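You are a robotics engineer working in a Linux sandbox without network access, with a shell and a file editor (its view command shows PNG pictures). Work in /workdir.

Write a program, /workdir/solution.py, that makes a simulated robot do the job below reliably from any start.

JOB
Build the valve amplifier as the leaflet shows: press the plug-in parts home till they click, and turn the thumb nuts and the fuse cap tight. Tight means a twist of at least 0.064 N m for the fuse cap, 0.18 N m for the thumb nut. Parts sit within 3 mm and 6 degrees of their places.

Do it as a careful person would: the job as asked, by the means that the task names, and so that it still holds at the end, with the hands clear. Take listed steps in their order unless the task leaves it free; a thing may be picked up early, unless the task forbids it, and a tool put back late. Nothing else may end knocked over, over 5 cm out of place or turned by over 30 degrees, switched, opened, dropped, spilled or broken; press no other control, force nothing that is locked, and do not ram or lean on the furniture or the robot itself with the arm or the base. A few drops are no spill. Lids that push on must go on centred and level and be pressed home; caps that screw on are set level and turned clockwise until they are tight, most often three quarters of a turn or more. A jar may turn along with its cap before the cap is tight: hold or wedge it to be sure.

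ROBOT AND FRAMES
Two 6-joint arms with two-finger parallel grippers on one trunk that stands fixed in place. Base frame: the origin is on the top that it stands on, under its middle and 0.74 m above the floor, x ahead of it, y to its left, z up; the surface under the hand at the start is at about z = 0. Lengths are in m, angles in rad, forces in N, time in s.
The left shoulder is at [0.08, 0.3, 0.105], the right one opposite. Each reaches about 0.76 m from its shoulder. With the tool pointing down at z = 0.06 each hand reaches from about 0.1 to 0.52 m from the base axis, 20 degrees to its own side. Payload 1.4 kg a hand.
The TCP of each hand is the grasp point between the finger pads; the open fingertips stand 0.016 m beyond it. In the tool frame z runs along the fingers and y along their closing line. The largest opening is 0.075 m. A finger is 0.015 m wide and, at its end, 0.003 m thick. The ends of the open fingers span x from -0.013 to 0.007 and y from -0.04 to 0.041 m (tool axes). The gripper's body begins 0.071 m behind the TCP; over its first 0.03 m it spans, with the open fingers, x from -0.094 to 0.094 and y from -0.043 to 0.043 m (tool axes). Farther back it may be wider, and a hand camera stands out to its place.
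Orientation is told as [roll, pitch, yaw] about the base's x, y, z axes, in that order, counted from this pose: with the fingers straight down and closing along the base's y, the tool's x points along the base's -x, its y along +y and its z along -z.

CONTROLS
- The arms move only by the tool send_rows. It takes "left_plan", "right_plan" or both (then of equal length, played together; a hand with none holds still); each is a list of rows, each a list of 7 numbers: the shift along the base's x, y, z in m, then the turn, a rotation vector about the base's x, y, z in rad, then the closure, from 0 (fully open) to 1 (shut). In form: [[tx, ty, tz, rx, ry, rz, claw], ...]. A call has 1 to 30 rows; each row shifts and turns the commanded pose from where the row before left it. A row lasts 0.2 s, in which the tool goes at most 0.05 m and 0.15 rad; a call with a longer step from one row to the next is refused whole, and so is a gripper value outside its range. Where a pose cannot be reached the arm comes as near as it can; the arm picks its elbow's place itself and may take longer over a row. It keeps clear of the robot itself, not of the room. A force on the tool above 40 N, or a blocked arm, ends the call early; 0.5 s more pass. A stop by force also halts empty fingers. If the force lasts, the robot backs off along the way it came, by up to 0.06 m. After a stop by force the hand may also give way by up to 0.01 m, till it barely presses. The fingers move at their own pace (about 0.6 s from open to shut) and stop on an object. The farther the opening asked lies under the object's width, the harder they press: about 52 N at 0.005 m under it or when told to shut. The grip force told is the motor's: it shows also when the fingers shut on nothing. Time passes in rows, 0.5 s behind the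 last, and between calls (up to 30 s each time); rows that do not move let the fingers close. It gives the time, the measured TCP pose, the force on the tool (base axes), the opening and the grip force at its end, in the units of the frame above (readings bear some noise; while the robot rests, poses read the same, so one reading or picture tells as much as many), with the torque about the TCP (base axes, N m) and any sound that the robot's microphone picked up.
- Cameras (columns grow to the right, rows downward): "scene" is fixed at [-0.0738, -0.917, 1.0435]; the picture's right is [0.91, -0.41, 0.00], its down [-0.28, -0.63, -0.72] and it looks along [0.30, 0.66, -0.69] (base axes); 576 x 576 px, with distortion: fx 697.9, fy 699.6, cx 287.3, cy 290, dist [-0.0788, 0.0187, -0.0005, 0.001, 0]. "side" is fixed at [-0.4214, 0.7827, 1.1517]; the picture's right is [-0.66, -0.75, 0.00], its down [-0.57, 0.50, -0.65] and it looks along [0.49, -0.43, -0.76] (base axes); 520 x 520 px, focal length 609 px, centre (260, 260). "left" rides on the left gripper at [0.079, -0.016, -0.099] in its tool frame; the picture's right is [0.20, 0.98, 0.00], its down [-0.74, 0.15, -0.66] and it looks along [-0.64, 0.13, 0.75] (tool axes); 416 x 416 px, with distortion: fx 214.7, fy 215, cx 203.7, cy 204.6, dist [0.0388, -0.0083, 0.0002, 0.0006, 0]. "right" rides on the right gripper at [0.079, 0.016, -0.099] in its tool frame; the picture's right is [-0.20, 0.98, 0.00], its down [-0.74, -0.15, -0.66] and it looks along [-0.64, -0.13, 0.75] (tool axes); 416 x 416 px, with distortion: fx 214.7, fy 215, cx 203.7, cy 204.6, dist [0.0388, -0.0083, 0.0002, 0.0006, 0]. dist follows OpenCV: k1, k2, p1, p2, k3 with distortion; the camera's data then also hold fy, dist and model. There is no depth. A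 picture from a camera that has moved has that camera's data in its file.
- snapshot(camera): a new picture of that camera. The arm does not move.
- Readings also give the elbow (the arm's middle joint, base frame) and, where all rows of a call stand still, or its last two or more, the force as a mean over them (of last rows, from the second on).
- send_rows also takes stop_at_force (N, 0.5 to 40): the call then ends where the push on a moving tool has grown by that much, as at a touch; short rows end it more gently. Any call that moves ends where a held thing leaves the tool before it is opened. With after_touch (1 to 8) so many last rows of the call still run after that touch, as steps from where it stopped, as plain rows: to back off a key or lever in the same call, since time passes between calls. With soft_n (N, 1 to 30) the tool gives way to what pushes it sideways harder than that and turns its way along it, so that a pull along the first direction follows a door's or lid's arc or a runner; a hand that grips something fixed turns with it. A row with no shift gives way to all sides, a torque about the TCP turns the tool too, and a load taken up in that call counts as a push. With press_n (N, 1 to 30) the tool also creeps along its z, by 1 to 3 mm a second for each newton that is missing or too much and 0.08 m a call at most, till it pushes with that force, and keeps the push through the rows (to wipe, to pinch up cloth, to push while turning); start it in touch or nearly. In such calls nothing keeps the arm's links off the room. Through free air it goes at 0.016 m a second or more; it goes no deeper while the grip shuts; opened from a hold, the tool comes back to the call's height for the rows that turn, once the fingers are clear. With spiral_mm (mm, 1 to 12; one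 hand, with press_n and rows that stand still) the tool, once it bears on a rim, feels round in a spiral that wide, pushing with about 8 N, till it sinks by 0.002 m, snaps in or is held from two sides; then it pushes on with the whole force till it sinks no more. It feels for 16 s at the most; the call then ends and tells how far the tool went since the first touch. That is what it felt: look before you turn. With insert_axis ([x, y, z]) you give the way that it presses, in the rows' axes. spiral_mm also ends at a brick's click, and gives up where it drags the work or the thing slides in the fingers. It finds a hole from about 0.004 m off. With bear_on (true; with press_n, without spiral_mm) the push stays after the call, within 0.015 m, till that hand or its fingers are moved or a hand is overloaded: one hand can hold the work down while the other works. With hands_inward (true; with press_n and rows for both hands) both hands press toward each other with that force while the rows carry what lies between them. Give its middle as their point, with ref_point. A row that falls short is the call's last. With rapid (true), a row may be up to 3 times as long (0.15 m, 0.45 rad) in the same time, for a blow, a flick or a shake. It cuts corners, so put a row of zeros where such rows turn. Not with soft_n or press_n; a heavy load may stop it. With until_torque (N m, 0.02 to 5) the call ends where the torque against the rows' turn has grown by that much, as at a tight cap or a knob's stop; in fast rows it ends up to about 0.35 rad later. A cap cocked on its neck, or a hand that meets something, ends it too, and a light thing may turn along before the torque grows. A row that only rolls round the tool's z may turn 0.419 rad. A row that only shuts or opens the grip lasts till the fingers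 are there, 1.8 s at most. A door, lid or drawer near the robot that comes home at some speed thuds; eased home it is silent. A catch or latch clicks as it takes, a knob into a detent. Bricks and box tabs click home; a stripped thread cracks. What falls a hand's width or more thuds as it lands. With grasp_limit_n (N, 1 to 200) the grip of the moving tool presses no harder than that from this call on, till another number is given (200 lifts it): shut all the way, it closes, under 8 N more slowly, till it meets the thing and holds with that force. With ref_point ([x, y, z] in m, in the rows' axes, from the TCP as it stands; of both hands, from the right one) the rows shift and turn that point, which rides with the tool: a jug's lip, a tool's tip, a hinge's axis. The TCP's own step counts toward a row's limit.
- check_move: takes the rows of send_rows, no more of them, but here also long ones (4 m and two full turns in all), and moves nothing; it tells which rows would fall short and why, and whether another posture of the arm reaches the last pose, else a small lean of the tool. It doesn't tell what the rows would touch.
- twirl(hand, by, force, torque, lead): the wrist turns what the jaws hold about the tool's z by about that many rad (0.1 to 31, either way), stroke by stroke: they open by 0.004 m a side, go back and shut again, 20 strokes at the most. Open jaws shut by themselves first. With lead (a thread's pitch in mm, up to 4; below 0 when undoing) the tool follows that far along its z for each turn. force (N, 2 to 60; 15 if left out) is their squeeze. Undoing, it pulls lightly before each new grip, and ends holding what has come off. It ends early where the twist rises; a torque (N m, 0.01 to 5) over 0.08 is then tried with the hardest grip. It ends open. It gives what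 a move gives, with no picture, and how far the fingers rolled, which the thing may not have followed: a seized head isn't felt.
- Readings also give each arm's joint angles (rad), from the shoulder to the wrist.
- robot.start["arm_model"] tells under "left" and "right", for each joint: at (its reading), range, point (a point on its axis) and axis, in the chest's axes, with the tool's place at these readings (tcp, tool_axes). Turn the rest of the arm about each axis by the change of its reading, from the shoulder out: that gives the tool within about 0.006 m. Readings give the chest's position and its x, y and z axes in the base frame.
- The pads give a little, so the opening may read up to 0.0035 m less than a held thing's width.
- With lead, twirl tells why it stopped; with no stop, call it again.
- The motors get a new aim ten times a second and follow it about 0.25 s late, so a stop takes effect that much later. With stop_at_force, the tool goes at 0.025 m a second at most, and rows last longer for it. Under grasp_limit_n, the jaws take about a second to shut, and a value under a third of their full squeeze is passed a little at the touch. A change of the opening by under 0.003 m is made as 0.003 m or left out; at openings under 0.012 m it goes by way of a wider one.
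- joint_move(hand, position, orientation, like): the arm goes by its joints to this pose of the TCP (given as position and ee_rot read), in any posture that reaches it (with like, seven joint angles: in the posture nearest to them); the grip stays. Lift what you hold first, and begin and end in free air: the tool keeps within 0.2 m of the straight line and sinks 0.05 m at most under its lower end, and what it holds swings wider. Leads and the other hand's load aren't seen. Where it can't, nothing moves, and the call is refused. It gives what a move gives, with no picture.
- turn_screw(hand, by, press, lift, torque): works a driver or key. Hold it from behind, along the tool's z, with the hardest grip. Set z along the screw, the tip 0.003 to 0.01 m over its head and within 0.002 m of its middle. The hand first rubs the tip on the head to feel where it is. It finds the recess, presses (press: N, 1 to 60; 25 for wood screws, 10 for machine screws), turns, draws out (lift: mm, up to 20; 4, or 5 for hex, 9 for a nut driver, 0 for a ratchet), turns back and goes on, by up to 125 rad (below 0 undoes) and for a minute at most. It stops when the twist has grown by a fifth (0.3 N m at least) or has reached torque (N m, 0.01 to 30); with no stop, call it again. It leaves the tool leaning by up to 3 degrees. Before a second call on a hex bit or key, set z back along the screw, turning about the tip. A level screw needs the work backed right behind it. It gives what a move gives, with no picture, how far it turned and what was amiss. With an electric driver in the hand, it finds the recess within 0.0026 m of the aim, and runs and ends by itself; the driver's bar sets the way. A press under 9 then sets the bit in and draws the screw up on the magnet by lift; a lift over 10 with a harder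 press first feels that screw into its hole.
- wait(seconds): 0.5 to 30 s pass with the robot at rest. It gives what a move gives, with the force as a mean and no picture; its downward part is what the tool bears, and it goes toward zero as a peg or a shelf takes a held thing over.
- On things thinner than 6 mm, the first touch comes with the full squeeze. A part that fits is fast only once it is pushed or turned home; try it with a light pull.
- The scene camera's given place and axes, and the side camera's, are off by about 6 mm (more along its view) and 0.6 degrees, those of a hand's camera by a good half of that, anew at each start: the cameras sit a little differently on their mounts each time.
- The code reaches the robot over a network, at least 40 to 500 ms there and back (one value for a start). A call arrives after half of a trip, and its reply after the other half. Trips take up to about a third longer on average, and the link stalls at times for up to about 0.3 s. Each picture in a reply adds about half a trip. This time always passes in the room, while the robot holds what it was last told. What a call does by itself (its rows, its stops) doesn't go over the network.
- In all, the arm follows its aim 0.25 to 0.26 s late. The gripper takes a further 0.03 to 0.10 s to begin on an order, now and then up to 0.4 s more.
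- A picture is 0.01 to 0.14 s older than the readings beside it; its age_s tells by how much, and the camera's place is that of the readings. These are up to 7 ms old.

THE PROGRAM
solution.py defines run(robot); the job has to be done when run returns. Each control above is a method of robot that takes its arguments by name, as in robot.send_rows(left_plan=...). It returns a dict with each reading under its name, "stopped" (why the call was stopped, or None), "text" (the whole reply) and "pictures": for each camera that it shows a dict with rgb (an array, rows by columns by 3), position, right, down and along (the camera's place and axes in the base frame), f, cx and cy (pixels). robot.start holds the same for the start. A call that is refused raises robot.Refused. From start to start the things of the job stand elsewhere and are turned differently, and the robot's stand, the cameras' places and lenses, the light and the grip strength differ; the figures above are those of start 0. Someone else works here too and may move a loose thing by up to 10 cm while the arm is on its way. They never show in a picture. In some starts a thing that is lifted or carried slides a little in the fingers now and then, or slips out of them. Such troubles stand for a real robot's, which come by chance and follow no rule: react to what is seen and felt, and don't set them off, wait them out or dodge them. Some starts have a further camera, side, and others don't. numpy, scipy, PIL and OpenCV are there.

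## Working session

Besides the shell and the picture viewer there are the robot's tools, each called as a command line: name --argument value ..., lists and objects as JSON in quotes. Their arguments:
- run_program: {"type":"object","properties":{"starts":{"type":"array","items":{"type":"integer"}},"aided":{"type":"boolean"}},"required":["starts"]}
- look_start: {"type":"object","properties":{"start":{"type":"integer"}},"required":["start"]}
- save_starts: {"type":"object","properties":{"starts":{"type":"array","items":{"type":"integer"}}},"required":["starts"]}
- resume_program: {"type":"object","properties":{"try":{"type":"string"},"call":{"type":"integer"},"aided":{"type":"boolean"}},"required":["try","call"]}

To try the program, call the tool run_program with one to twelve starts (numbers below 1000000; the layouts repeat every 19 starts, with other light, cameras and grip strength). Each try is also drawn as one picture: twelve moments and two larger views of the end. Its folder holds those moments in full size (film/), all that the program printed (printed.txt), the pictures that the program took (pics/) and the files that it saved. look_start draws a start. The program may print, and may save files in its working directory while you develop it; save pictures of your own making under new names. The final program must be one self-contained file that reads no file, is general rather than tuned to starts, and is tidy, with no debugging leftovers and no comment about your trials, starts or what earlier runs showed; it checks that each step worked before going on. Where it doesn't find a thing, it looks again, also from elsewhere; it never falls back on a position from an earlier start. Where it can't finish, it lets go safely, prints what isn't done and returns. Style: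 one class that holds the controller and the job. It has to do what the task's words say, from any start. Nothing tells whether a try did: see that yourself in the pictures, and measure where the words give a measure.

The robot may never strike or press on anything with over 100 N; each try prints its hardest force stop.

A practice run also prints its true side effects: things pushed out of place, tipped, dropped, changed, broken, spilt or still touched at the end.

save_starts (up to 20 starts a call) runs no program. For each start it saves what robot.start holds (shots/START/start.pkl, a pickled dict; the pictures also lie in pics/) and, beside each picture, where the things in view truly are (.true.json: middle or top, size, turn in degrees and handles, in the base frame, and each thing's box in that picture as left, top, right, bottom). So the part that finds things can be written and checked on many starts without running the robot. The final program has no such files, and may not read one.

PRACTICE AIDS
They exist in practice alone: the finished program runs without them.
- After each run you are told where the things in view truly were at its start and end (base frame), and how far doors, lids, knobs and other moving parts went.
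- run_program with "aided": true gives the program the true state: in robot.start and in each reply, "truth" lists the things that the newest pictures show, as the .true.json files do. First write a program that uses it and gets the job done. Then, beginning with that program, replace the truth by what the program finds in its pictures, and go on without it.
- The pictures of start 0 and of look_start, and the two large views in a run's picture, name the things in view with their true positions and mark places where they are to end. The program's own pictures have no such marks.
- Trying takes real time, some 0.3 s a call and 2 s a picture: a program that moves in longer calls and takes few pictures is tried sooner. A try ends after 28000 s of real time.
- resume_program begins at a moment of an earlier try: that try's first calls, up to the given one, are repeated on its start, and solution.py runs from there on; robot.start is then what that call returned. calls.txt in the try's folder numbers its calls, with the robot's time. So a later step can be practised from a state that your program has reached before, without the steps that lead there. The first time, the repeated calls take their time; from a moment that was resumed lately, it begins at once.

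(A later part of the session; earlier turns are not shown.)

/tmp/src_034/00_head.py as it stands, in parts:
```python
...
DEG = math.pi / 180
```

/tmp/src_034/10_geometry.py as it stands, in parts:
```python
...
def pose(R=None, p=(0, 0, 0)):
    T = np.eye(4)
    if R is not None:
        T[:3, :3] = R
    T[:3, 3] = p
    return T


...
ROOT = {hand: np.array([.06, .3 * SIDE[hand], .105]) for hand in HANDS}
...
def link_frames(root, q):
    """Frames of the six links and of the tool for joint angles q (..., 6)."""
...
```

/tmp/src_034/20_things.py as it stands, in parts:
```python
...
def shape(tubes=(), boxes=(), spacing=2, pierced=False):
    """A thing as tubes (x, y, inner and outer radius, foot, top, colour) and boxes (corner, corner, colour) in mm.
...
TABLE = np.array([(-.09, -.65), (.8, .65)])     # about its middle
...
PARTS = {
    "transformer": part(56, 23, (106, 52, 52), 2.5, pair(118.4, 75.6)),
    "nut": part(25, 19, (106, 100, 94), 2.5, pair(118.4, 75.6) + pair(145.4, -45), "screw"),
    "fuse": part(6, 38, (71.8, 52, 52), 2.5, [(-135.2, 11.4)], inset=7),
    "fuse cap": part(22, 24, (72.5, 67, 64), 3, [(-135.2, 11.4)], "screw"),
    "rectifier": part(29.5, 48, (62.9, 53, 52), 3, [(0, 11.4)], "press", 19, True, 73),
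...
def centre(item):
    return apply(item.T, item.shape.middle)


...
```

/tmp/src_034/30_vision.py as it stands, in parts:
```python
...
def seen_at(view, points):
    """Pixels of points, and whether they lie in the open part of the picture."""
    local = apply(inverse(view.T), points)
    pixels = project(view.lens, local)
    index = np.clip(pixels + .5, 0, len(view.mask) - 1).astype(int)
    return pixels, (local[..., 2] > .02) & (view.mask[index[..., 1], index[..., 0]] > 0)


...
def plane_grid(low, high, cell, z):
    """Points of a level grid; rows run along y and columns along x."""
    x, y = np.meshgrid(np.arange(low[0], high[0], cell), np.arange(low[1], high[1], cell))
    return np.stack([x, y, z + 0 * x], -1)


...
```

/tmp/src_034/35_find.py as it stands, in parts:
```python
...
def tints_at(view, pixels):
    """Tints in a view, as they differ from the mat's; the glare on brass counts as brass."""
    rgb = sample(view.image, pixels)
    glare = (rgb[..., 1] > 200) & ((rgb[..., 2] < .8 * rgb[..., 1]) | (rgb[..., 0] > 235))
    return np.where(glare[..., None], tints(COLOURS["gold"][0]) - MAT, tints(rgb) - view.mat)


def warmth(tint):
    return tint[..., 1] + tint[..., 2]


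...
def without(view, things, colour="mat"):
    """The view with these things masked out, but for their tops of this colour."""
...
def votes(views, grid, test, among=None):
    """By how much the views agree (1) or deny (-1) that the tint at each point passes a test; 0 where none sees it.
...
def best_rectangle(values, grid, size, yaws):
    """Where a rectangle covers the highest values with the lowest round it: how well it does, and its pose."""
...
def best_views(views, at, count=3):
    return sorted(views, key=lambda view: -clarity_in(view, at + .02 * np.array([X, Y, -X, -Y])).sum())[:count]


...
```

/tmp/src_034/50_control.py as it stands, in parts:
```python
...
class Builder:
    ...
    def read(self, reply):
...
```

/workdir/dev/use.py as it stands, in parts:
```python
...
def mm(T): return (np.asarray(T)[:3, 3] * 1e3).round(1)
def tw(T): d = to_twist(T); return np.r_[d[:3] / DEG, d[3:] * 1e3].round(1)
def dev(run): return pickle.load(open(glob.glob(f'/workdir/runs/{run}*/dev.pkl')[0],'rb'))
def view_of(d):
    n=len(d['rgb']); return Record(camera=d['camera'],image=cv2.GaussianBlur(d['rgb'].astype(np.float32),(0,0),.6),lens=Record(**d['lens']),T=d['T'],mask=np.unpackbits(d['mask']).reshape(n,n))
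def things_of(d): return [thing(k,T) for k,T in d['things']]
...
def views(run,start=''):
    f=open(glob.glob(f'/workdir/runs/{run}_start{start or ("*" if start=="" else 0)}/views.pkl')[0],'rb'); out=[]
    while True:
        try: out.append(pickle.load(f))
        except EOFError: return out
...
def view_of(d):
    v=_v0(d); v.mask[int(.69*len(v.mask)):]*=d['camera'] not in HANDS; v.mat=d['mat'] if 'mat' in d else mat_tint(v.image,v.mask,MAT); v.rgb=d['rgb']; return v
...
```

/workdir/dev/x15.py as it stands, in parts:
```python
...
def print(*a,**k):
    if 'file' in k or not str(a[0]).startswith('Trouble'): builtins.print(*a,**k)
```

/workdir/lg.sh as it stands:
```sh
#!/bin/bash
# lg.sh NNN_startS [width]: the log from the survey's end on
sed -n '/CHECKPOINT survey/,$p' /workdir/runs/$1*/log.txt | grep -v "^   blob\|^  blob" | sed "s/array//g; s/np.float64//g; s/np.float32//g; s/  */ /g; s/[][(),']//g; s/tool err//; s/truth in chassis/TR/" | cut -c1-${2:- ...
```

View /workdir/v/a.png

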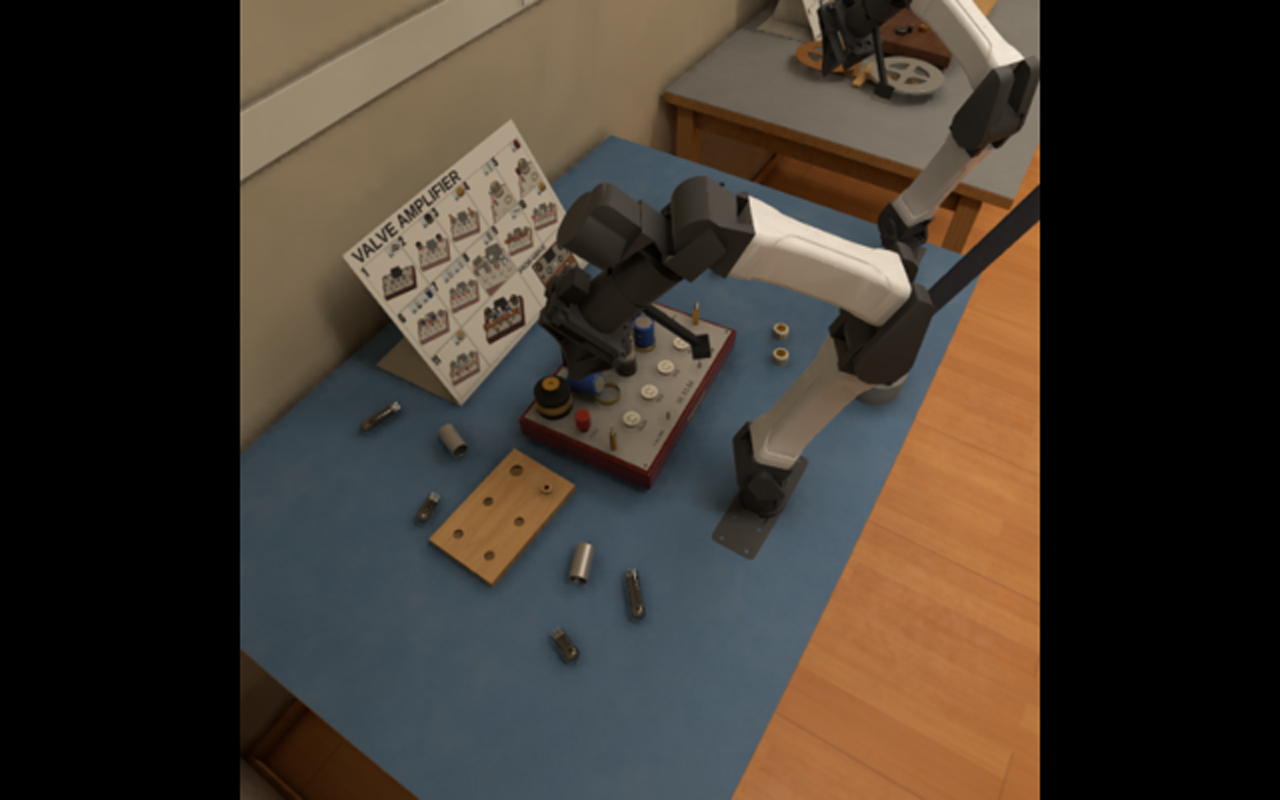

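View /workdir/v/b.png

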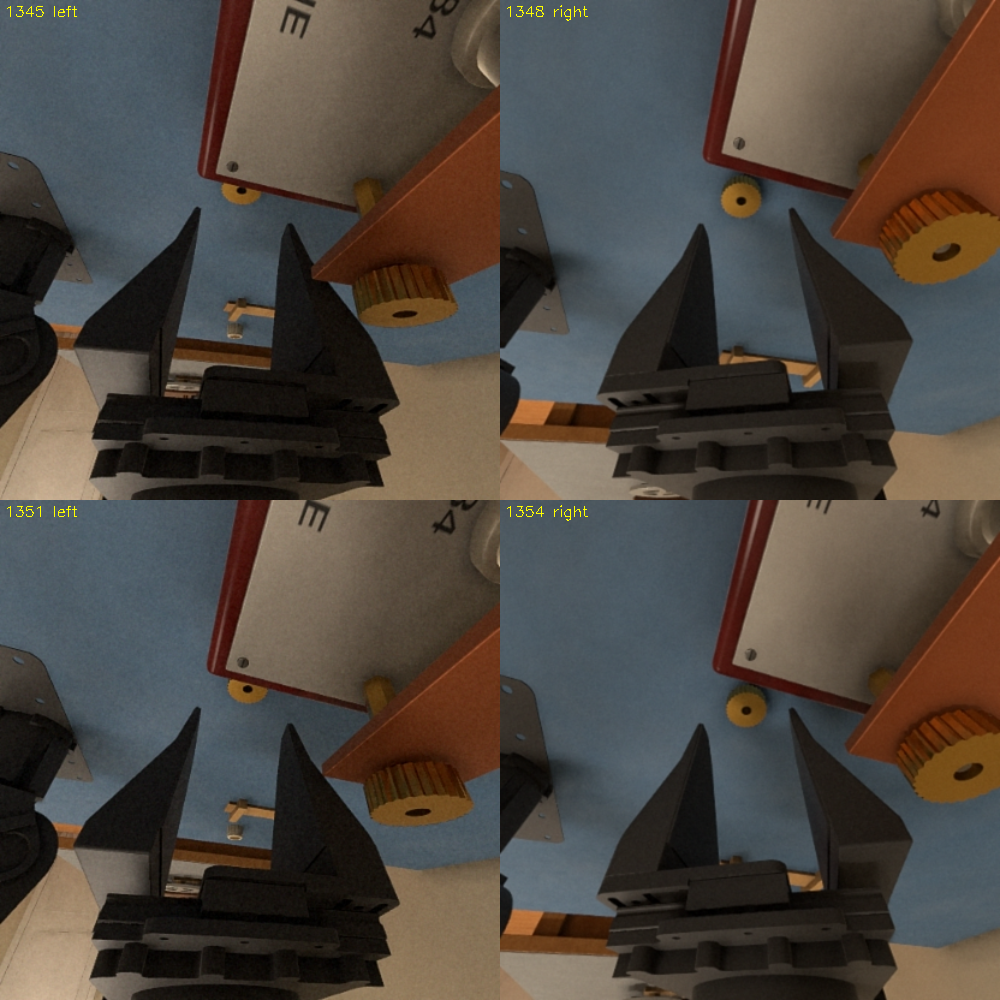

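```bash
cd /workdir; grep -h "locate \(nut\|knob\|fuse cap\|transformer\)" runs/034_*/log.txt runs/030_*/log.txt | sed 's/np.float64//g; s/np.float32//g; s/[(),]//g' | awk '{print $NF}' | sort -n | uniq -c | tr '\n' ';'; echo; ./lg.sh 034_start118 200 | sed -n '/===== guard 0/,/===== nut 2/p' | grep -v "^ sight\|^CHECK" | head -n 70
```

```text
      1 0.2;      2 0.26;      1 0.3;      3 0.32;      2 0.34;      2 0.36;      1 0.37;      3 0.38;      8 0.39;      1 0.4;      2 0.42;      3 0.43;      1 0.44;     11 0.45;      1 0.46;      3 0.47;      1 0.48;      1 0.49;      4 0.51;      1 0.85;    288 1.0;
===== guard 0 t 2035.8
 fits guard {left: 14 1.5 right: 0 inf}
 route guard None inf
 relay guard right 0.0
 pick fit guard -0. 0. 0. -0.3 -0.6 0.3 0.80 268
 in hand guard  0.1 -0.1 -0.1 -0.1 -0.1 -0.8 0.65 208
 spot guard 2.3 31 0
 TEXT n 1170 send_rows stopped in row 6 right hand: the held thing left the tool; the commanded pose is now the measured one
TROUBLE n 1170 the right arm was stopped: stopped in row 6 right hand: the held thing left the tool; the commanded pose is now the measured one do_step do_step fetch relay set_down travel
 cradle 1 0.54 -0. -0. 0.2 0.3 0.3 -0.  0.59 1358
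 cradle 2 0.64  0. -0. -0.2 0.3 0.2 0.  0.72 1119
SURVEY {guard: -1}
===== guard 0 t 2449.1
 fits guard {left: 14 1.5 right: 0 inf}
 cradle 2 0.61  0. 0. -0. -0.4 0.3 -0.  0.49 1323
 cradle 2 0.62 -0. -0. -1.7 -0.5 -3.2 -0.  0.64 1065
SURVEY {guard: -1}
TROUBLE n 1537 no guard is to be seen do_step do_step fetch
===== guard 0 t 2843.1
 fits guard {left: 14 1.5 right: 0 inf}
 cradle 2 0.56 -0. 0. 0.1 0.3 0.5 -0.  0.56 1199
 cradle 2 0.60  0. 0. -0.2 -0.3 -0. -0.  0.74 1445
SURVEY {guard: -1}
TROUBLE n 1718 no guard is to be seen do_step do_step fetch
===== guard 0 t 3237.2
 fits guard {left: 14 1.5 right: 0 inf}
 cradle 2 0.61  0. 0. 0.1 1.1 0.2 -0.  0.68 1180
 cradle 2 0.66  0. 0. -0. -0.1 -0.1 -0.  0.66 1328
SURVEY {guard: -1}
TROUBLE n 1946 no guard is to be seen do_step do_step fetch
===== guard 0 t 3725.1
 fits guard {left: 14 1.5 right: 0 inf}
 guard level 0.84 askew  -0.1 0.4 -0.6 -13.6 -4.3 -8.7 0.87 2054
 cradle 1 0.53 -0. 0. -0.4 -0.5 -0.6 -0.  0.63 904
SURVEY {}
 route guard left 2.0
 pick fit guard  0. -0. 0.1 2.6 2.6 -1.5 0.69 240
TROUBLE n 2010 the left hand missed the guard do_step do_step fetch pick_up close_on
 guard level 0.75 askew  -0.1 0.4 -0.7 -12.1 -0.1 -8.4 0.76 1970
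 cradle 2 0.72 -0. 0. -1.7 4.1 -2.6 -0.  0.67 1448
SURVEY {}
===== guard 0 t 3966.9
 fits guard {left: 14 1.5 right: 0 inf}
 route guard left 2.2
 pick fit guard -0. 0. 0.2 0.1 0.5 -1.7 0.66 252
 in hand guard  0.2 0.5 -0.1 0.9 -0.2 2.5 0.60 207
 bring guard 1.0
 in hand guard  0.3 0.6 0.1 -0.5 0.1 3.  0.51 204
 in hand guard 0.1 0.5 0.1 0.1 0.1 2.9 0.45 202
set down n 2094 mid  1.7 -0.4 104.4 TR None F  4.8 -1.5 0.8 M 1. 6. 9. w 45.2 
felt True n 2102 mid -0.3 0.1 91.8 TR None F  2.2 -2.4 11.2 M 8. 7. 9. w 45.2 
  -1. -45. 91. 0 -90.0 0.088 0.093
===== nut 2 t 4018.8
```

```bash
cd /workdir; for s in 111 119 116 122 113; do echo "#### $s"; ./lg.sh 034_start$s 200 | grep -B5 -A3 "TROUBLE" | grep -v "^ sight\|^CHECK\|other way\|float obj" | head -n 36; done
```

```text
#### 111
 route transformer right 3.2
 locate transformer 1.76 1.0
 pick fit transformer  0. 0. -0. 0.5 0.1 -0.1 0.58 107
 in hand transformer  0.7 -2.4 0.4 -0.7 -0.1 0.4 0.77 154
 bring transformer 0.9
TROUBLE n 145 the right arm fell short do_step do_step insert bring travel
 spot transformer 0.0 1 0
===== transformer 1 t 340.1
 fits transformer {left: 3 1.3 right: 5 2.8}
--
 route output valve right 5.0
 ends output valve 1.0936790951494204
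 route output valve right 5.0
 locate output valve 1.89 0.97
 pick fit output valve  0. -0. -1.2 0.4 -0.8 0.  0.52 98
TROUBLE n 900 something is in the way of the right hand do_step do_step fetch pick_up close_in
===== output valve 1 t 1798.5
 fits output valve {left: 2 1.1 right: 3 1.3}
 route output valve right 8.6
--
 locate output valve 1.99 1.0
 pick fit output valve -0. 0. 1.3 -1.1 0.4 0.1 0.49 103
 spot output valve 1.3 1 0
 route output valve left 1.3
 locate output valve -1.44 1.0
TROUBLE n 940 the output valve is not where it was do_step do_step fetch pick_up
===== output valve 1 t 1872.2
 fits output valve {left: 2 1.1 right: 3 1.3}
 route output valve left 2.9
#### 119
 route rectifier None inf
 ends rectifier 0.8359944436408209
 route rectifier left 3.2
 locate rectifier 0.72 1.0
 pick fit rectifier  0. 0. 3.1 0.5 -1.5 -0.  0.54 136
TROUBLE n 584 something is in the way of the left hand do_step do_step fetch pick_up close_in
===== rectifier 0 t 1267.9
 fits rectifier {left: 0 inf right: 1 1.0}
 route rectifier None inf
--
 fits capacitor {left: 0 inf right: 0 0.2}
 route capacitor left 5.1
 relay capacitor left 0.4
 locate capacitor 0.32 1.0
TROUBLE n 720 the capacitor is not where it was do_step do_step fetch relay pick_up
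===== capacitor 1 t 1495.0
 fits capacitor {left: 0 inf right: 0 0.2}
 route capacitor None inf
 ends capacitor 1.6114528509316082
 route capacitor left 4.8
 relay capacitor left 3.5
 locate capacitor 0.38 1.0
TROUBLE n 742 the capacitor is not where it was do_step do_step fetch relay pick_up
===== capacitor 1 t 1542.8
 fits capacitor {left: 0 inf right: 0 0.2}
 route capacitor None inf
#### 116
press 23 n 920 mid 13.8 1.2 78.8 TR None F -0.3 -0.1 21.2 M -28. 14. 3. w 20.2 
press 28 n 921 mid 13.5 0.6 77.6 TR None F -2.5 0.1 24.5 M -22. -3. 1. w 20.2 
press 32 n 922 mid 12.2 -0.1 76.1 TR None F -0.9 -1.6 29.3 M -9. 5. 4. w 20.2 
 TEXT n 923 send_rows stopped in row 3 left hand: the force on the tool passed its limit at 41 N the readings are from after the stop; the commanded pose is now the measured one
press 36 n 923 mid 13.5 1.3 80.  TR None F -1.9 0.8 17.2 M -33. 7. 0. w 20.2 stops so far: 1 the hardest at 41 N stopped in row 3 left hand: the force on the tool passed its limit at 41 N the readings
TROUBLE n 925 the input valve does not go into its place do_step do_step insert
 spot input valve inf 299 -35
 spot input valve 0.1 2 -48
===== input valve 1 t 1860.1
#### 122
 route rectifier right 3.2
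 ends rectifier 0.9338101086665693
 route rectifier right 2.7
 locate rectifier 0.86 1.0
 pick fit rectifier  0. -0. 2.5 -1.2 -3.1 -0.8 0.55 125
TROUBLE n 566 something is in the way of the right hand do_step do_step fetch pick_up close_in
===== rectifier 0 t 1097.7
 fits rectifier {left: 3 1.3 right: 0 inf}
 route rectifier right 7.0
--
 locate capacitor 1.43 1.0
 pick fit capacitor  0. 0. -0.3 0.3 -0.1 -0.4 0.53 200
 in hand capacitor -0. 0.8 -0.1 -0.7 -0.2 -0.1 0.49 147
 spot capacitor 0.9 12 0
 TEXT n 746 send_rows heard: thud stopped in row 9 left hand: the held thing left the tool; the commanded pose is now the measured one
TROUBLE n 746 the left arm was stopped: stopped in row 9 left hand: the held thing left the tool; the commanded pose is now the measured one do_step do_step fetch relay set_down travel
#### 113
 in hand transformer -0. 0.9 0. -0. 0.4 -0.2 0.70 204
 spot transformer 3.1 66 0
 route transformer left 2.9
 locate transformer 1.87 1.0
 pick fit transformer  0. -0. -0. -0.4 0.4 -0.2 0.82 106
TROUBLE n 153 something is in the way of the left hand do_step do_step fetch pick_up close_in
===== transformer 1 t 321.0
 fits transformer {left: 0 0.7 right: 0 inf}
 route transformer left 6.8
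--
 route nut None inf
 relay nut right 0.0
 locate nut 3.22 1.0
 pick fit nut -0. 0. 0. -0.4 0.9 0.1 0.43 95
TROUBLE n 1372 the nut does not get into a fitting grasp do_step do_step fetch
===== nut 3 t 2576.2
 fits nut {left: 0 0.6 right: 6 4.3}
 route nut left 1.6
--
 route nut None inf
 relay nut right 0.0
 locate nut 3.23 1.0
 pick fit nut -0. -0. -0. -0.8 1. 0.1 0.41 93
TROUBLE n 1413 the nut does not get into a fitting grasp do_step do_step fetch
===== nut 3 t 2690.1
 fits nut {left: 0 0.6 right: 6 4.3}
 route nut left 1.6
--
 route nut None inf
 relay nut right 0.0
 locate nut 3.23 1.0
 pick fit nut -0. -0. -0. -0.3 1. 0.1 0.47 94
TROUBLE n 1457 the nut does not get into a fitting grasp do_step do_step fetch
===== nut 3 t 2796.1
 fits nut {left: 0 0.6 right: 6 4.3}
 route nut left 1.7
```

```bash
cd /workdir; ./lg.sh 034_start116 260 | sed -n '/===== input valve 1/,/TROUBLE/p' | grep -v "^CHECK" | head -n 64; for p in "111 900" "119 584" "122 566" "113 153" "111 145"; do set -- $p; grep -B2 "^$2 t=" runs/034_start$1/calls_log.txt | cut -c1-260; echo; done
```

```text
===== input valve 1 t 1488.1
 fits input valve {left: 0 0.2 right: 0 inf}
 route input valve None inf
 ends input valve 1.8265940220698063
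 route input valve None inf
 relay input valve left 0.0
 locate input valve 1.49 1.0
 pick fit input valve -0. -0. -4. -0.2 -0.7 0.  0.52 89
 spot input valve 3.0 78 0
 route input valve right 1.9
 locate input valve 1.74 1.0
 pick fit input valve  0. -0. 2. -0.3 1.9 0.1 0.60 86
 spare input valve 0.034
 bring input valve 0.3
 sight left -0.1 0.1 0. -0.6 0.1 -0.2 0.63 554
 sight left  0. -0. 0.2 0. 0. 0.1 0.64 532
set down n 805 mid  0.9 1.2 84.1 TR None F  3.3 -1.4 16.6 M -10. -6. 3. w 20.0 
2.0N 1.1 0.4 0.32.0N -4.0 1.5 0.42.9N 1.4 -1.0 0.62.0N -3.9 -0.4 0.53.7N 1.8 1.4 0.62.2N -4.1 0.9 0.44.5N 2.1 1.3 0.52.5N -4.1 -0.2 0.35.4N 2.4 -0.4 0.52.8N -4.0 -1.5 0.36.4N 3.2 -1.0 0.43.2N -4.1 0.1 0.27.2N 3.4 2.2 0.93.8N -3.9 1.1 0.38.0N 6.7 2.3 0.64.5N -0
press 12 n 822 mid  0.4 -2. 83.9 TR None F -1.7 1. 10.2 M  4. 2. -3. w 20.0 
press 18 n 823 mid -0. -1.5 83.2 TR None F -2.5 1. 21.3 M  7. 1. -3. w 20.0 
press 23 n 824 mid -0.3 -1.2 82.5 TR None F -0.9 0.7 25.9 M  5. 20. -5. w 20.0 
press 28 n 825 mid -0.5 -0.5 81.9 TR None F -2.8 1.4 26.  M 15. 17. -1. w 20.0 
press 32 n 826 mid -0.4 -1.1 80.7 TR None F -1.3 1. 28.9 M 13. 24. -6. w 20.0 
press 36 n 827 mid -0.7 -2.7 79.3 TR None F  0.3 1. 32.4 M 13. 36. -6. w 20.0 
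 bring input valve 0.4
 sight left  0. 0.1 -0.1 0.3 -0.1 -0.4 0.62 557
 sight left -0.1 0. -0. -0.5 0.1 0.4 0.62 536
set down n 845 mid  2.1 2.3 88.4 TR None F  3.1 -1.9 18.6 M -6. -4. 5. w 20.0 
2.0N 5.5 -0.0 -0.32.0N -0.1 0.3 -1.11.9N 4.5 -0.7 -2.6lower n 851 mid -0.7 -2.3 83.6 TR None F -0.2 2.2 14.8 M -1. -2. 5. w 20.0 
felt True n 851 mid -0.7 -2.3 83.6 TR None F -0.2 2.2 14.8 M -1. -2. 5. w 20.0 
press 12 n 852 mid -0.1 -1.6 83.8 TR None F -2.2 1.9 9.1 M 12. 5. 11. w 20.0 
press 18 n 853 mid  0.1 -1.3 83.5 TR None F  0.7 1.2 17.9 M 11. 20. 10. w 20.0 
press 23 n 854 mid -0.2 -1.2 82.9 TR None F -2.6 1.6 23.9 M  5. 10. 7. w 20.0 
press 28 n 855 mid -0.4 -1.6 82.5 TR None F  0.7 0.7 27.7 M 16. 30. 3. w 20.0 
press 32 n 856 mid -0. -1. 81.5 TR None F -2.5 2.2 26.5 M 19. 19. 8. w 20.0 
press 36 n 857 mid -1.1 -2.2 79.5 TR None F -1.7 0.1 30.6 M 24. 33. 4. w 20.0 
 bring input valve 0.4
 sight left  0.1 -0. 0. 0. 0.4 0.3 0.73 355
 sight left  0. -0.1 -0. -0.3 0.5 0.1 0.73 343
set down n 873 mid -2.3 1.4 88.7 TR None F  3.3 1.1 19.8 M 31. 5. 5. w 20.0 
2.0N 5.0 -1.2 -1.12.0N -0.7 0.3 -0.92.3N 6.5 -1.5 -1.6lower n 879 mid  2.8 -1.8 83.6 TR None F  1.4 0.4 13.6 M  7. -1. 4. w 20.0 
felt True n 879 mid  2.8 -1.8 83.6 TR None F  1.4 0.4 13.6 M  7. -1. 4. w 20.0 
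press 12 n 880 mid  2. -1.2 83.5 TR None F -3.3 0.4 9.1 M -17. 7. 4. w 20.0 
press 18 n 881 mid  1.9 -1.3 83.3 TR None F  0.6 -0.6 17.9 M -20. 20. 2. w 20.0 
press 23 n 882 mid  1.6 -1.6 82.9 TR None F  0. -0.5 21.7 M -21. 26. -1. w 20.0 
press 28 n 883 mid  0.5 -1.4 81.3 TR None F -0.6 -4.8 22.6 M -8. 22. 1. w 20.0 
press 32 n 884 mid  0. -2.9 79.3 TR None F  0.5 -2.6 26.4 M -31. 29. -1. w 20.0 
press 36 n 885 mid  0.2 -3. 79.  TR None F  0.6 -1.1 33.9 M -34. 32. 0. w 20.0 
 bring input valve 0.4
 sight left  0.2 -0. 0.1 -0.4 0.3 0.1 0.76 318
 sight left  0.1 0.1 -0. 0.1 -0.2 -0.2 0.81 300
set down n 899 mid  3. -0.5 89.  TR None F  0.8 -1.7 14.1 M -11. 8. 2. w 20.0 
2.0N 4.6 1.5 -1.22.0N -9.3 0.5 0.52.7N 6.2 0.6 -1.11.4N -6.7 0.1 0.23.2N 7.2 2.0 -0.51.9N -8.6 0.5 0.53.5N 8.2 4.5 0.11.9N -9.4 0.4 0.33.6N 9.2 -0.4 -0.01.8N -6.3 -1.8 0.13.7N 8.8 -3.0 0.32.9N -11.9 -1.7 0.44.2N 11.1 6.8 0.52.4N -32.1 -0.3 -3.6lower n 917 mid 
felt True n 917 mid 12.3 1. 80.5 TR None F -2.5 -3.3 17.6 M -29. 27. 3. w 20.0 
press 12 n 918 mid 13.5 2. 81.  TR None F  0.3 -1.8 12.4 M -19. 9. 9. w 20.2 
press 18 n 919 mid 13.9 1.1 80.4 TR None F  0.9 0.8 19.1 M -26. 12. 2. w 20.2 
press 23 n 920 mid 13.8 1.2 78.8 TR None F -0.3 -0.1 21.2 M -28. 14. 3. w 20.2 
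press 28 n 921 mid 13.5 0.6 77.6 TR None F -2.5 0.1 24.5 M -22. -3. 1. w 20.2 
press 32 n 922 mid 12.2 -0.1 76.1 TR None F -0.9 -1.6 29.3 M -9. 5. 4. w 20.2 
 TEXT n 923 send_rows stopped in row 3 left hand: the force on the tool passed its limit at 41 N the readings are from after the stop; the commanded pose is now the measured one
press 36 n 923 mid 13.5 1.3 80.  TR None F -1.9 0.8 17.2 M -33. 7. 0. w 20.2 stops so far: 1 the hardest at 41 N stopped in row 3 left hand: the force on the tool passed its limit at 41 N the readings are from after the stop; the commanded pose is now the meas
TROUBLE n 925 the input valve does not go into its place do_step do_step insert
===== input valve 1 t 1860.1
 fits input valve {left: 0 0.2 right: 0 inf}
898 t=1759.5 send_rows {'right_plan': 2} None []
899 t=1760.5 send_rows {'right_plan': 2} None []
900 t=1761.4 send_rows {'right_plan': 2} None []

582 t=1240.1 send_rows {'left_plan': 2} None []
583 t=1241.1 send_rows {'left_plan': 2} None []
584 t=1242.0 send_rows {'left_plan': 2} None []

564 t=1060.8 send_rows {'right_plan': 3} None []
565 t=1061.6 send_rows {'right_plan': 3} None []
566 t=1062.4 send_rows {'right_plan': 3} None []

151 t=294.8 send_rows {'left_plan': 1} None []
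152 t=None snapshot {'camera': 'left'} None 
153 t=297.6 send_rows {'left_plan': 4, 'stop_at_force': 25} None []

143 t=None snapshot {'camera': 'right'} None 
144 t=313.4 send_rows {'right_plan': 30} None []
145 t=314.4 send_rows {'right_plan': 8} None []
```

```bash
cd /workdir; python3 - <<'E'
exec(open('/workdir/dev/use.py').read())
V=views('034',118)
for d in V:
    if 1160<d['n']<1260 and d['truth']:
        g=[t for t in d['truth'] if 'guard' in t['name']]
        if g: print(d['n'],d['camera'],g[0]['centre'],g[0]['yaw'],g[0]['tilt'],g[0].get('foot_top_z')); 
d=[d for d in V if d['n']>1530][0]
for k,T in d['things']:
    if k in('leaflet','cradle','chassis','room','rack'): print(k,mm(T),tw(T)[:3])
E
```

```text
1162 right [0.297, -0.209, 0.017] -2.0 0 [0.014, 0.019]
1169 right [0.298, -0.21, 0.04] -2.0 0 [0.037, 0.043]
1176 left [0.256, -0.109, 0.003] 21.0 0 [0.0, 0.005]
1178 left [0.256, -0.109, 0.003] 21.0 0 [0.0, 0.005]
1180 left [0.256, -0.109, 0.003] 21.0 0 [0.0, 0.005]
1182 left [0.256, -0.109, 0.003] 21.0 0 [0.0, 0.005]
1184 left [0.256, -0.109, 0.003] 21.0 0 [0.0, 0.005]
1186 left [0.256, -0.109, 0.003] 21.0 0 [0.0, 0.005]
1188 left [0.256, -0.109, 0.003] 21.0 0 [0.0, 0.005]
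1190 left [0.256, -0.109, 0.003] 21.0 0 [0.0, 0.005]
1192 left [0.256, -0.109, 0.003] 21.0 0 [0.0, 0.005]
1194 left [0.256, -0.109, 0.003] 21.0 0 [0.0, 0.005]
1196 left [0.256, -0.109, 0.003] 21.0 0 [0.0, 0.005]
1198 left [0.256, -0.109, 0.003] 21.0 0 [0.0, 0.005]
1200 left [0.256, -0.109, 0.003] 21.0 0 [0.0, 0.005]
1202 left [0.256, -0.109, 0.003] 21.0 0 [0.0, 0.005]
1204 left [0.256, -0.109, 0.003] 21.0 0 [0.0, 0.005]
1206 left [0.256, -0.109, 0.003] 21.0 0 [0.0, 0.005]
1208 left [0.256, -0.109, 0.003] 21.0 0 [0.0, 0.005]
1211 left [0.256, -0.109, 0.003] 21.0 0 [0.0, 0.005]
1213 left [0.256, -0.109, 0.003] 21.0 0 [0.0, 0.005]
1216 right [0.256, -0.109, 0.003] 21.0 0 [0.0, 0.005]
1218 right [0.256, -0.109, 0.003] 21.0 0 [0.0, 0.005]
1220 right [0.256, -0.109, 0.003] 21.0 0 [0.0, 0.005]
1222 right [0.256, -0.109, 0.003] 21.0 0 [0.0, 0.005]
1224 right [0.256, -0.109, 0.003] 21.0 0 [0.0, 0.005]
1226 right [0.256, -0.109, 0.003] 21.0 0 [0.0, 0.005]
1228 right [0.256, -0.109, 0.003] 21.0 0 [0.0, 0.005]
1230 right [0.256, -0.109, 0.003] 21.0 0 [0.0, 0.005]
1232 right [0.256, -0.109, 0.003] 21.0 0 [0.0, 0.005]
1234 right [0.256, -0.109, 0.003] 21.0 0 [0.0, 0.005]
1236 right [0.256, -0.109, 0.003] 21.0 0 [0.0, 0.005]
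1238 right [0.256, -0.109, 0.003] 21.0 0 [0.0, 0.005]
1240 right [0.256, -0.109, 0.003] 21.0 0 [0.0, 0.005]
1242 right [0.256, -0.109, 0.003] 21.0 0 [0.0, 0.005]
1244 right [0.256, -0.109, 0.003] 21.0 0 [0.0, 0.005]
1246 right [0.256, -0.109, 0.003] 21.0 0 [0.0, 0.005]
1248 right [0.256, -0.109, 0.003] 21.0 0 [0.0, 0.005]
1250 right [0.256, -0.109, 0.003] 21.0 0 [0.0, 0.005]
1253 left [0.256, -0.109, 0.003] 21.0 0 [0.0, 0.005]
1255 left [0.256, -0.109, 0.003] 21.0 0 [0.0, 0.005]
1258 right [0.256, -0.109, 0.003] 21.0 0 [0.0, 0.005]
chassis [327.8 231.6   0. ] [  0.    0.  -89.8]
room [  0. 240.   0.] [0. 0. 0.]
leaflet [570. 215.   0.] [ 0. 30.  0.]
rack [391.7 557.4   0. ] [-0. -0. 90.]
cradle [ 305.5 -209.2   -0. ] [-0.  -0.  -1.7]
```

```bash
cd /workdir; cat dev/n19.py | head -n 40; cat > dev/n21.py <<'E'
exec(open('/workdir/dev/use.py').read())
V=views('034',118)
D=[d for d in V if 1170<d['n']<1350]
print(len(D),[d['n'] for d in D][-30:])
VV=[view_of(d) for d in D]; TH=things_of(D[-1])
room=[t for t in TH if t.kind=='room'][0]
low,high=TABLE+room.T[:2,3]+[[.04],[-.04]]
grid=plane_grid(low,high,.004,.016)
known=[t for t in TH if t.kind not in('room','bases','cradle') and (t.kind not in PARTS or centre(t)[2]>.055)]
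warm=votes([without(v,known) for v in VV],grid,lambda t:warmth(t)>.9)
print(best_rectangle(warm,grid,(.316,.046),np.arange(0,180,2)*DEG))
im=cv2.resize(np.uint8(127+127*warm),None,fx=2.5,fy=2.5,interpolation=cv2.INTER_NEAREST); im=np.dstack([im]*3)
at=np.array([.262,-.107,.003]); best=best_views(VV,at,4)
ims=[cv2.resize(v.rgb,(im.shape[0]//2,)*2) for v in best]
cv2.imwrite('/workdir/v/b.png',np.hstack([im[:ims[0].shape[0]*2],np.vstack([np.hstack(ims[:2]),np.hstack(ims[2:])])])[...,::-1])
for v in best:
    P=at+np.outer(np.linspace(-.14,.14,8),[math.cos(.366),math.sin(.366),0])+.019*np.array([-math.sin(.366),math.cos(.366),0]); px,sh=seen_at(v,P[None]); print(np.round(warmth(tints_at(v,px))*sh*100))
E
python3 dev/n21.py
```

```text
exec(open('/workdir/dev/use.py').read())
import re
class Off(Builder):
    def __init__(s,d):
        s.things=things_of(d); s.arms={}; s.chassis=[t for t in s.things if t.kind=='chassis'][0]; s.room=[t for t in s.things if t.kind=='room'][0]; s.out=[]
        for t in s.things: t.fitted=t.kind in PARTS and t.T[2,3]>.045 and t.kind!='guard'
    def note(s,a,b,f):
        if a!='blob': s.out.append('%s %s %s'%(a,b,'%.2f/%d'%(f.share,f.count) if hasattr(f,'share') else f))
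def err(b,D,kind):
    t=[t for d in D for t in d['truth'] or [] if kind in t['name']]; c=[d['truth'][0] for d in D if d['truth'] and 'chassis' in d['truth'][0]['name']]
    g=b.loose(kind)
    if not(t and c and g): return None
    P=apply(b.chassis.T@inverse(planar(*c[-1]['centre'][:2],c[-1]['yaw']*DEG)),t[-1]['centre']); return (apply(inverse(g[0].T),P)-g[0].shape.middle)*1e3,t[-1]['tilt'],round(math.acos(min(g[0].T[2,2],1))/DEG)
if __name__=='__main__':
  for st in (96,97,99,104):
    V=views('033',st); L=open(f'/workdir/runs/033_start{st}/log.txt').read(); n=[k for k,d in enumerate(V) if d['tag']=='transformer'][0]
    sets=[]
    m=re.search(r'DROPPED guard[^\n]*\nTROUBLE n (\d+)',L)
    if m:
        S=[d for d in V if d['n']>int(m[1])]; k=[i for i,d in enumerate(S) if d['tag']!='survey'][0]; sets.append(('drop',S[:k]))
    for tag,D in sets:
        b=Off(D[0]); b.forget(b.loose()+[t for t in b.things if t.kind=='cradle' and len(sys.argv)>1]); b.find_furniture([view_of(d) for d in D if d['camera'] in HANDS]); print(st,tag,len(D),*b.out,'err',err(b,D,'guard'),[mm(t.T)[:2] for t in b.things if t.kind=='cradle'])
82 [1287, 1289, 1291, 1294, 1296, 1298, 1300, 1302, 1304, 1306, 1308, 1310, 1312, 1314, 1316, 1318, 1320, 1322, 1324, 1326, 1328, 1330, 1332, 1334, 1336, 1339, 1341, 1343, 1346, 1349]
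(np.float32(0.53754866), array([[ 0.9, -0.4,  0. ,  0.3],
       [ 0.4,  0.9,  0. , -0.1],
       [ 0. ,  0. ,  1. ,  0. ],
       [ 0. ,  0. ,  0. ,  1. ]]))
[[  0.   0.   0.   0. 112. 116. 119. 120.]]
[[  0.   0.   0. 102. 108. 117. 128. 130.]]
[[  0.   0.   0. 125. 129. 132. 129. 135.]]
[[  0.  70.  97. 107. 114. 125. 134. 137.]]
```

View /workdir/v/b.png

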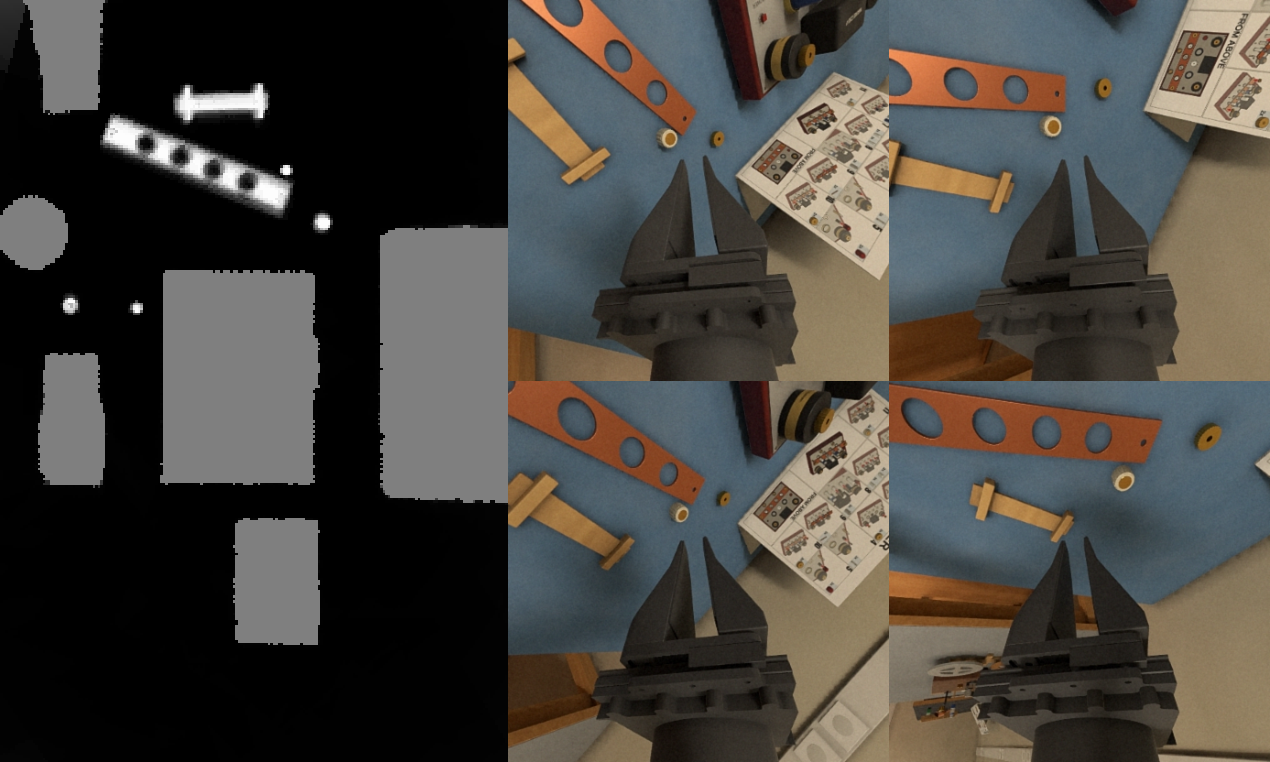

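```bash
cd /workdir; cat > dev/n22.py <<'E'
exec(open('/workdir/dev/use.py').read())
run,st,n0,n1=sys.argv[1],int(sys.argv[2]),int(sys.argv[3]),int(sys.argv[4])
L=dev(f'{run}_start{st}')['lags']
for l in L:
    if n0<=l['n']<=n1:
        R=pose(None,ROOT[l['hand']]); a,b=link_frames(R,l['m0'])[6],link_frames(R,l['m1'])[6]
        print(l['n'],l['hand'][0],'to',mm(b),'moved',mm(b)-mm(a),'err q',np.round(l['err']*1e3),'F',l['F'],'q',np.round(l['m1']*100),l['kw'])
E
python3 dev/n22.py 034 118 2002 2010;  python3 dev/n22.py 034 118 2076 2086; grep "^20\(0[4-9]\|10\) " runs/034_start118/calls.txt | cut -c1-200; for p in "111 897 900" "119 581 584" "122 563 566" "113 150 153" "111 142 146"; do echo $p; python3 dev/n22.py 034 $p; done
```

```text
2003 l to [ 235.  -117.8   29. ] moved [ 12.6   3.  -39.8] err q [-5.  2.  2.  2. -3. -1.] F [-0.1  0.   2.1] q [-127.   76.  116.  122.   -1.  150.] {'rest': 1, 'stop_at_force': 25}
2004 l to [ 230.9 -117.7   21.7] moved [-4.1  0.1 -7.3] err q [-2. -1. -8.  6.  0. -5.] F [ 1.3 -2.5  2.7] q [-127.   76.  118.  120.   -2.  151.] {'rest': 1}
2005 l to [ 230.2 -119.8   24.5] moved [-0.7 -2.1  2.8] err q [ 0. -4.  5. -0.  2. -1.] F [ 1.7 -6.9 -0.7] q [-128.   76.  117.  120.   -2.  151.] {'rest': 1}
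2006 l to [ 231.4 -117.4   23.2] moved [ 1.2  2.4 -1.3] err q [ 0. -1. -3.  1.  0. -0.] F [ 2.  -7.5 -0.7] q [-127.   76.  118.  120.   -2.  151.] {'rest': 1}
2007 l to [ 231.5 -116.1   21.9] moved [ 0.1  1.3 -1.3] err q [-1.  4. -3. -3. -0.  0.] F [ 1.6 -9.5  4.3] q [-127.   76.  119.  120.   -2.  151.] {'pace': 0.15, 'rest': 1, 'touch': True}
2008 l to [ 231.2 -116.2   21.6] moved [-0.3 -0.1 -0.3] err q [-0.  6.  1. -8. -0. -0.] F [ 2.9 -8.3  5.7] q [-127.   76.  119.  120.   -2.  151.] {'pace': 0.15, 'rest': 1, 'touch': True}
2009 l to [ 231.4 -117.8   28.3] moved [ 0.2 -1.6  6.7] err q [  1.   2.  21. -19.   0.   1.] F [-1.   3.   1.3] q [-127.   75.  117.  121.   -2.  151.] {'pace': 0.3}
2076 l to [281.4 -99.3  20.2] moved [ 0.1  0.2 -0.8] err q [ 0.  4.  5. -8.  0.  2.] F [ 4.3 -6.4 10.3] q [-102.   79.  112.  121.   13. -138.] {'pace': 0.15, 'rest': 1, 'touch': True}
2077 l to [ 281.3 -100.7   23.3] moved [-0.1 -1.4  3.1] err q [ 3. -1. 13. -9. -3.  3.] F [-4.4  8.2 -0.8] q [-102.   79.  111.  122.   13. -138.] {'pace': 0.3}
2079 l to [282.1 -98.3  48. ] moved [ 1.5  1.5 24.7] err q [  1.  -9.  14. -12.  -4.   1.] F [-0.8  0.9 -0.9] q [-102.   80.  100.  133.   14. -138.] {'rest': 2}
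2081 l to [274.3 205.6 159.5] moved [ -7.8 303.9 111.5] err q [ -0.   5. -17.   5.  -2.  -4.] F [ 2.3 -1.3  0.8] q [-48. -10. 177. 143. -14. 109.] {'rest': 2}
2083 l to [277.1 204.4 157.3] moved [ 2.8 -1.2 -2.2] err q [ 4. -0.  3.  3. -2. -3.] F [ 3.8 -1.3  1.4] q [-48. -10. 178. 141. -14. 109.] {'pace': 0.4, 'rest': 1}
2085 l to [276.5 204.5 152.2] moved [-0.6  0.1 -5.1] err q [ 3. -2.  1.  2. -1.  7.] F [-0.6 -0.4  1.4] q [-48. -10. 179. 140. -14. 108.] {'pace': 0.4, 'rest': 1}
2086 l to [276.5 204.4 152.3] moved [ 0.  -0.1  0.1] err q [ 2. -5.  2. -0. -0.  0.] F [-2.4  1.6 -3.4] q [-48. -10. 179. 140. -14. 108.] {'rest': 1}
2004 3846.8 s send_rows
2005 3847.8 s send_rows
2006 3848.7 s send_rows
2007 3849.9 s send_rows
2008 3850.9 s send_rows
2009 3852.0 s send_rows
2010 3853.2 s send_rows
111 897 900
897 r to [141.1 261.3  43. ] moved [  9.7  25.6 -29. ] err q [ -2.  23. -24.   5.   3.  -7.] F [ -2.1 -10.2  -1.3] q [139.  74. 125.  50.  -4.  67.] {'rest': 1, 'stop_at_force': 25}
898 r to [141.1 261.4  43. ] moved [0.  0.1 0. ] err q [ -2.  32. -31.   2.   3.  -7.] F [-1.9 -8.9 -1.2] q [139.  74. 125.  50.  -4.  67.] {'rest': 1}
899 r to [141.1 261.4  43.1] moved [0.  0.  0.1] err q [ -2.  33. -32.   3.   2.  -6.] F [-1.9 -8.2  0. ] q [139.  74. 125.  50.  -4.  67.] {'rest': 1}
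900 r to [141.1 261.4  43.1] moved [0. 0. 0.] err q [ -2.  32. -31.   3.   2.  -6.] F [-2.1 -8.6 -0.3] q [139.  74. 125.  50.  -4.  67.] {'rest': 1}
119 581 584
581 l to [183.4 200.7  35.4] moved [ -7.6 -27.2 -26.6] err q [-24. -10.  37. -57.   2. -53.] F [3.8 1.8 0.6] q [-21. -30. 250.  97. -63.  84.] {'rest': 1, 'stop_at_force': 25}
582 l to [184.4 200.4  34.9] moved [ 1.  -0.3 -0.5] err q [-34.  -8.  44. -69.   2. -61.] F [1.1 1.8 0.9] q [-21. -30. 250.  96. -63.  83.] {'rest': 1}
583 l to [184.4 200.4  34.9] moved [0. 0. 0.] err q [-34.  -8.  44. -69.   2. -61.] F [1.1 0.6 0.5] q [-21. -30. 250.  96. -63.  83.] {'rest': 1}
584 l to [184.4 200.4  34.9] moved [0. 0. 0.] err q [-34.  -8.  44. -69.   2. -61.] F [0.6 1.  0.3] q [-21. -30. 250.  96. -63.  83.] {'rest': 1}
122 563 566
563 r to [160.  279.4  60.9] moved [ -4.3  15.7 -19.8] err q [ 10.  94. -68. -13.  12. -22.] F [ -2.  -11.7  -1. ] q [139.  76. 117.  44.   4.  -3.] {'rest': 1, 'stop_at_force': 25}
564 r to [160.  279.4  61. ] moved [0.  0.  0.1] err q [ 11. 106. -81. -11.  13. -22.] F [ -1.3 -10.3  -1. ] q [139.  76. 118.  43.   3.  -3.] {'rest': 1}
565 r to [160.1 279.7  61.4] moved [0.1 0.3 0.4] err q [ 11. 106. -80. -11.  13. -22.] F [-2.5 -9.3 -0.5] q [139.  76. 117.  43.   3.  -3.] {'rest': 1}
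566 r to [160.  279.7  61.4] moved [-0.1  0.   0. ] err q [ 10. 106. -79. -11.  13. -22.] F [-1.5 -9.5 -0.7] q [139.  76. 117.  43.   3.  -3.] {'rest': 1}
113 150 153
151 l to [ 276.6 -199.2   69.3] moved [ -24.9 -617.7 -231. ] err q [ -3.  35. -64.  34.  15. -10.] F [-1.8 12.6 -2. ] q [-133.   95.   77.  124.   32.  183.] {'rest': 2}
153 l to [ 291.8 -196.2   42.5] moved [ 15.2   3.  -26.8] err q [  6.  18.  13. -35.   4.   2.] F [-4.8 -5.3 22.4] q [-131.   96.   87.  114.   33.  185.] {'rest': 1, 'stop_at_force': 25}
111 142 146
142 r to [484.5 -51.8  41.1] moved [-1.9 -4.3 16.5] err q [-4. -5. -8. -3. 38. -0.] F [ 0.4 -0.7 -9.1] q [ 32.  94.  91. 131.  38. 153.] {'rest': 2}
145 r to [471.5  34.6 116.6] moved [-13.   86.4  75.5] err q [  435.  -345.   625.    12.  -693. -1860.] F [ 1.1  0.6 -5.9] q [ 61. 105.  30. 138.  25.   0.] {'rest': 2}
```

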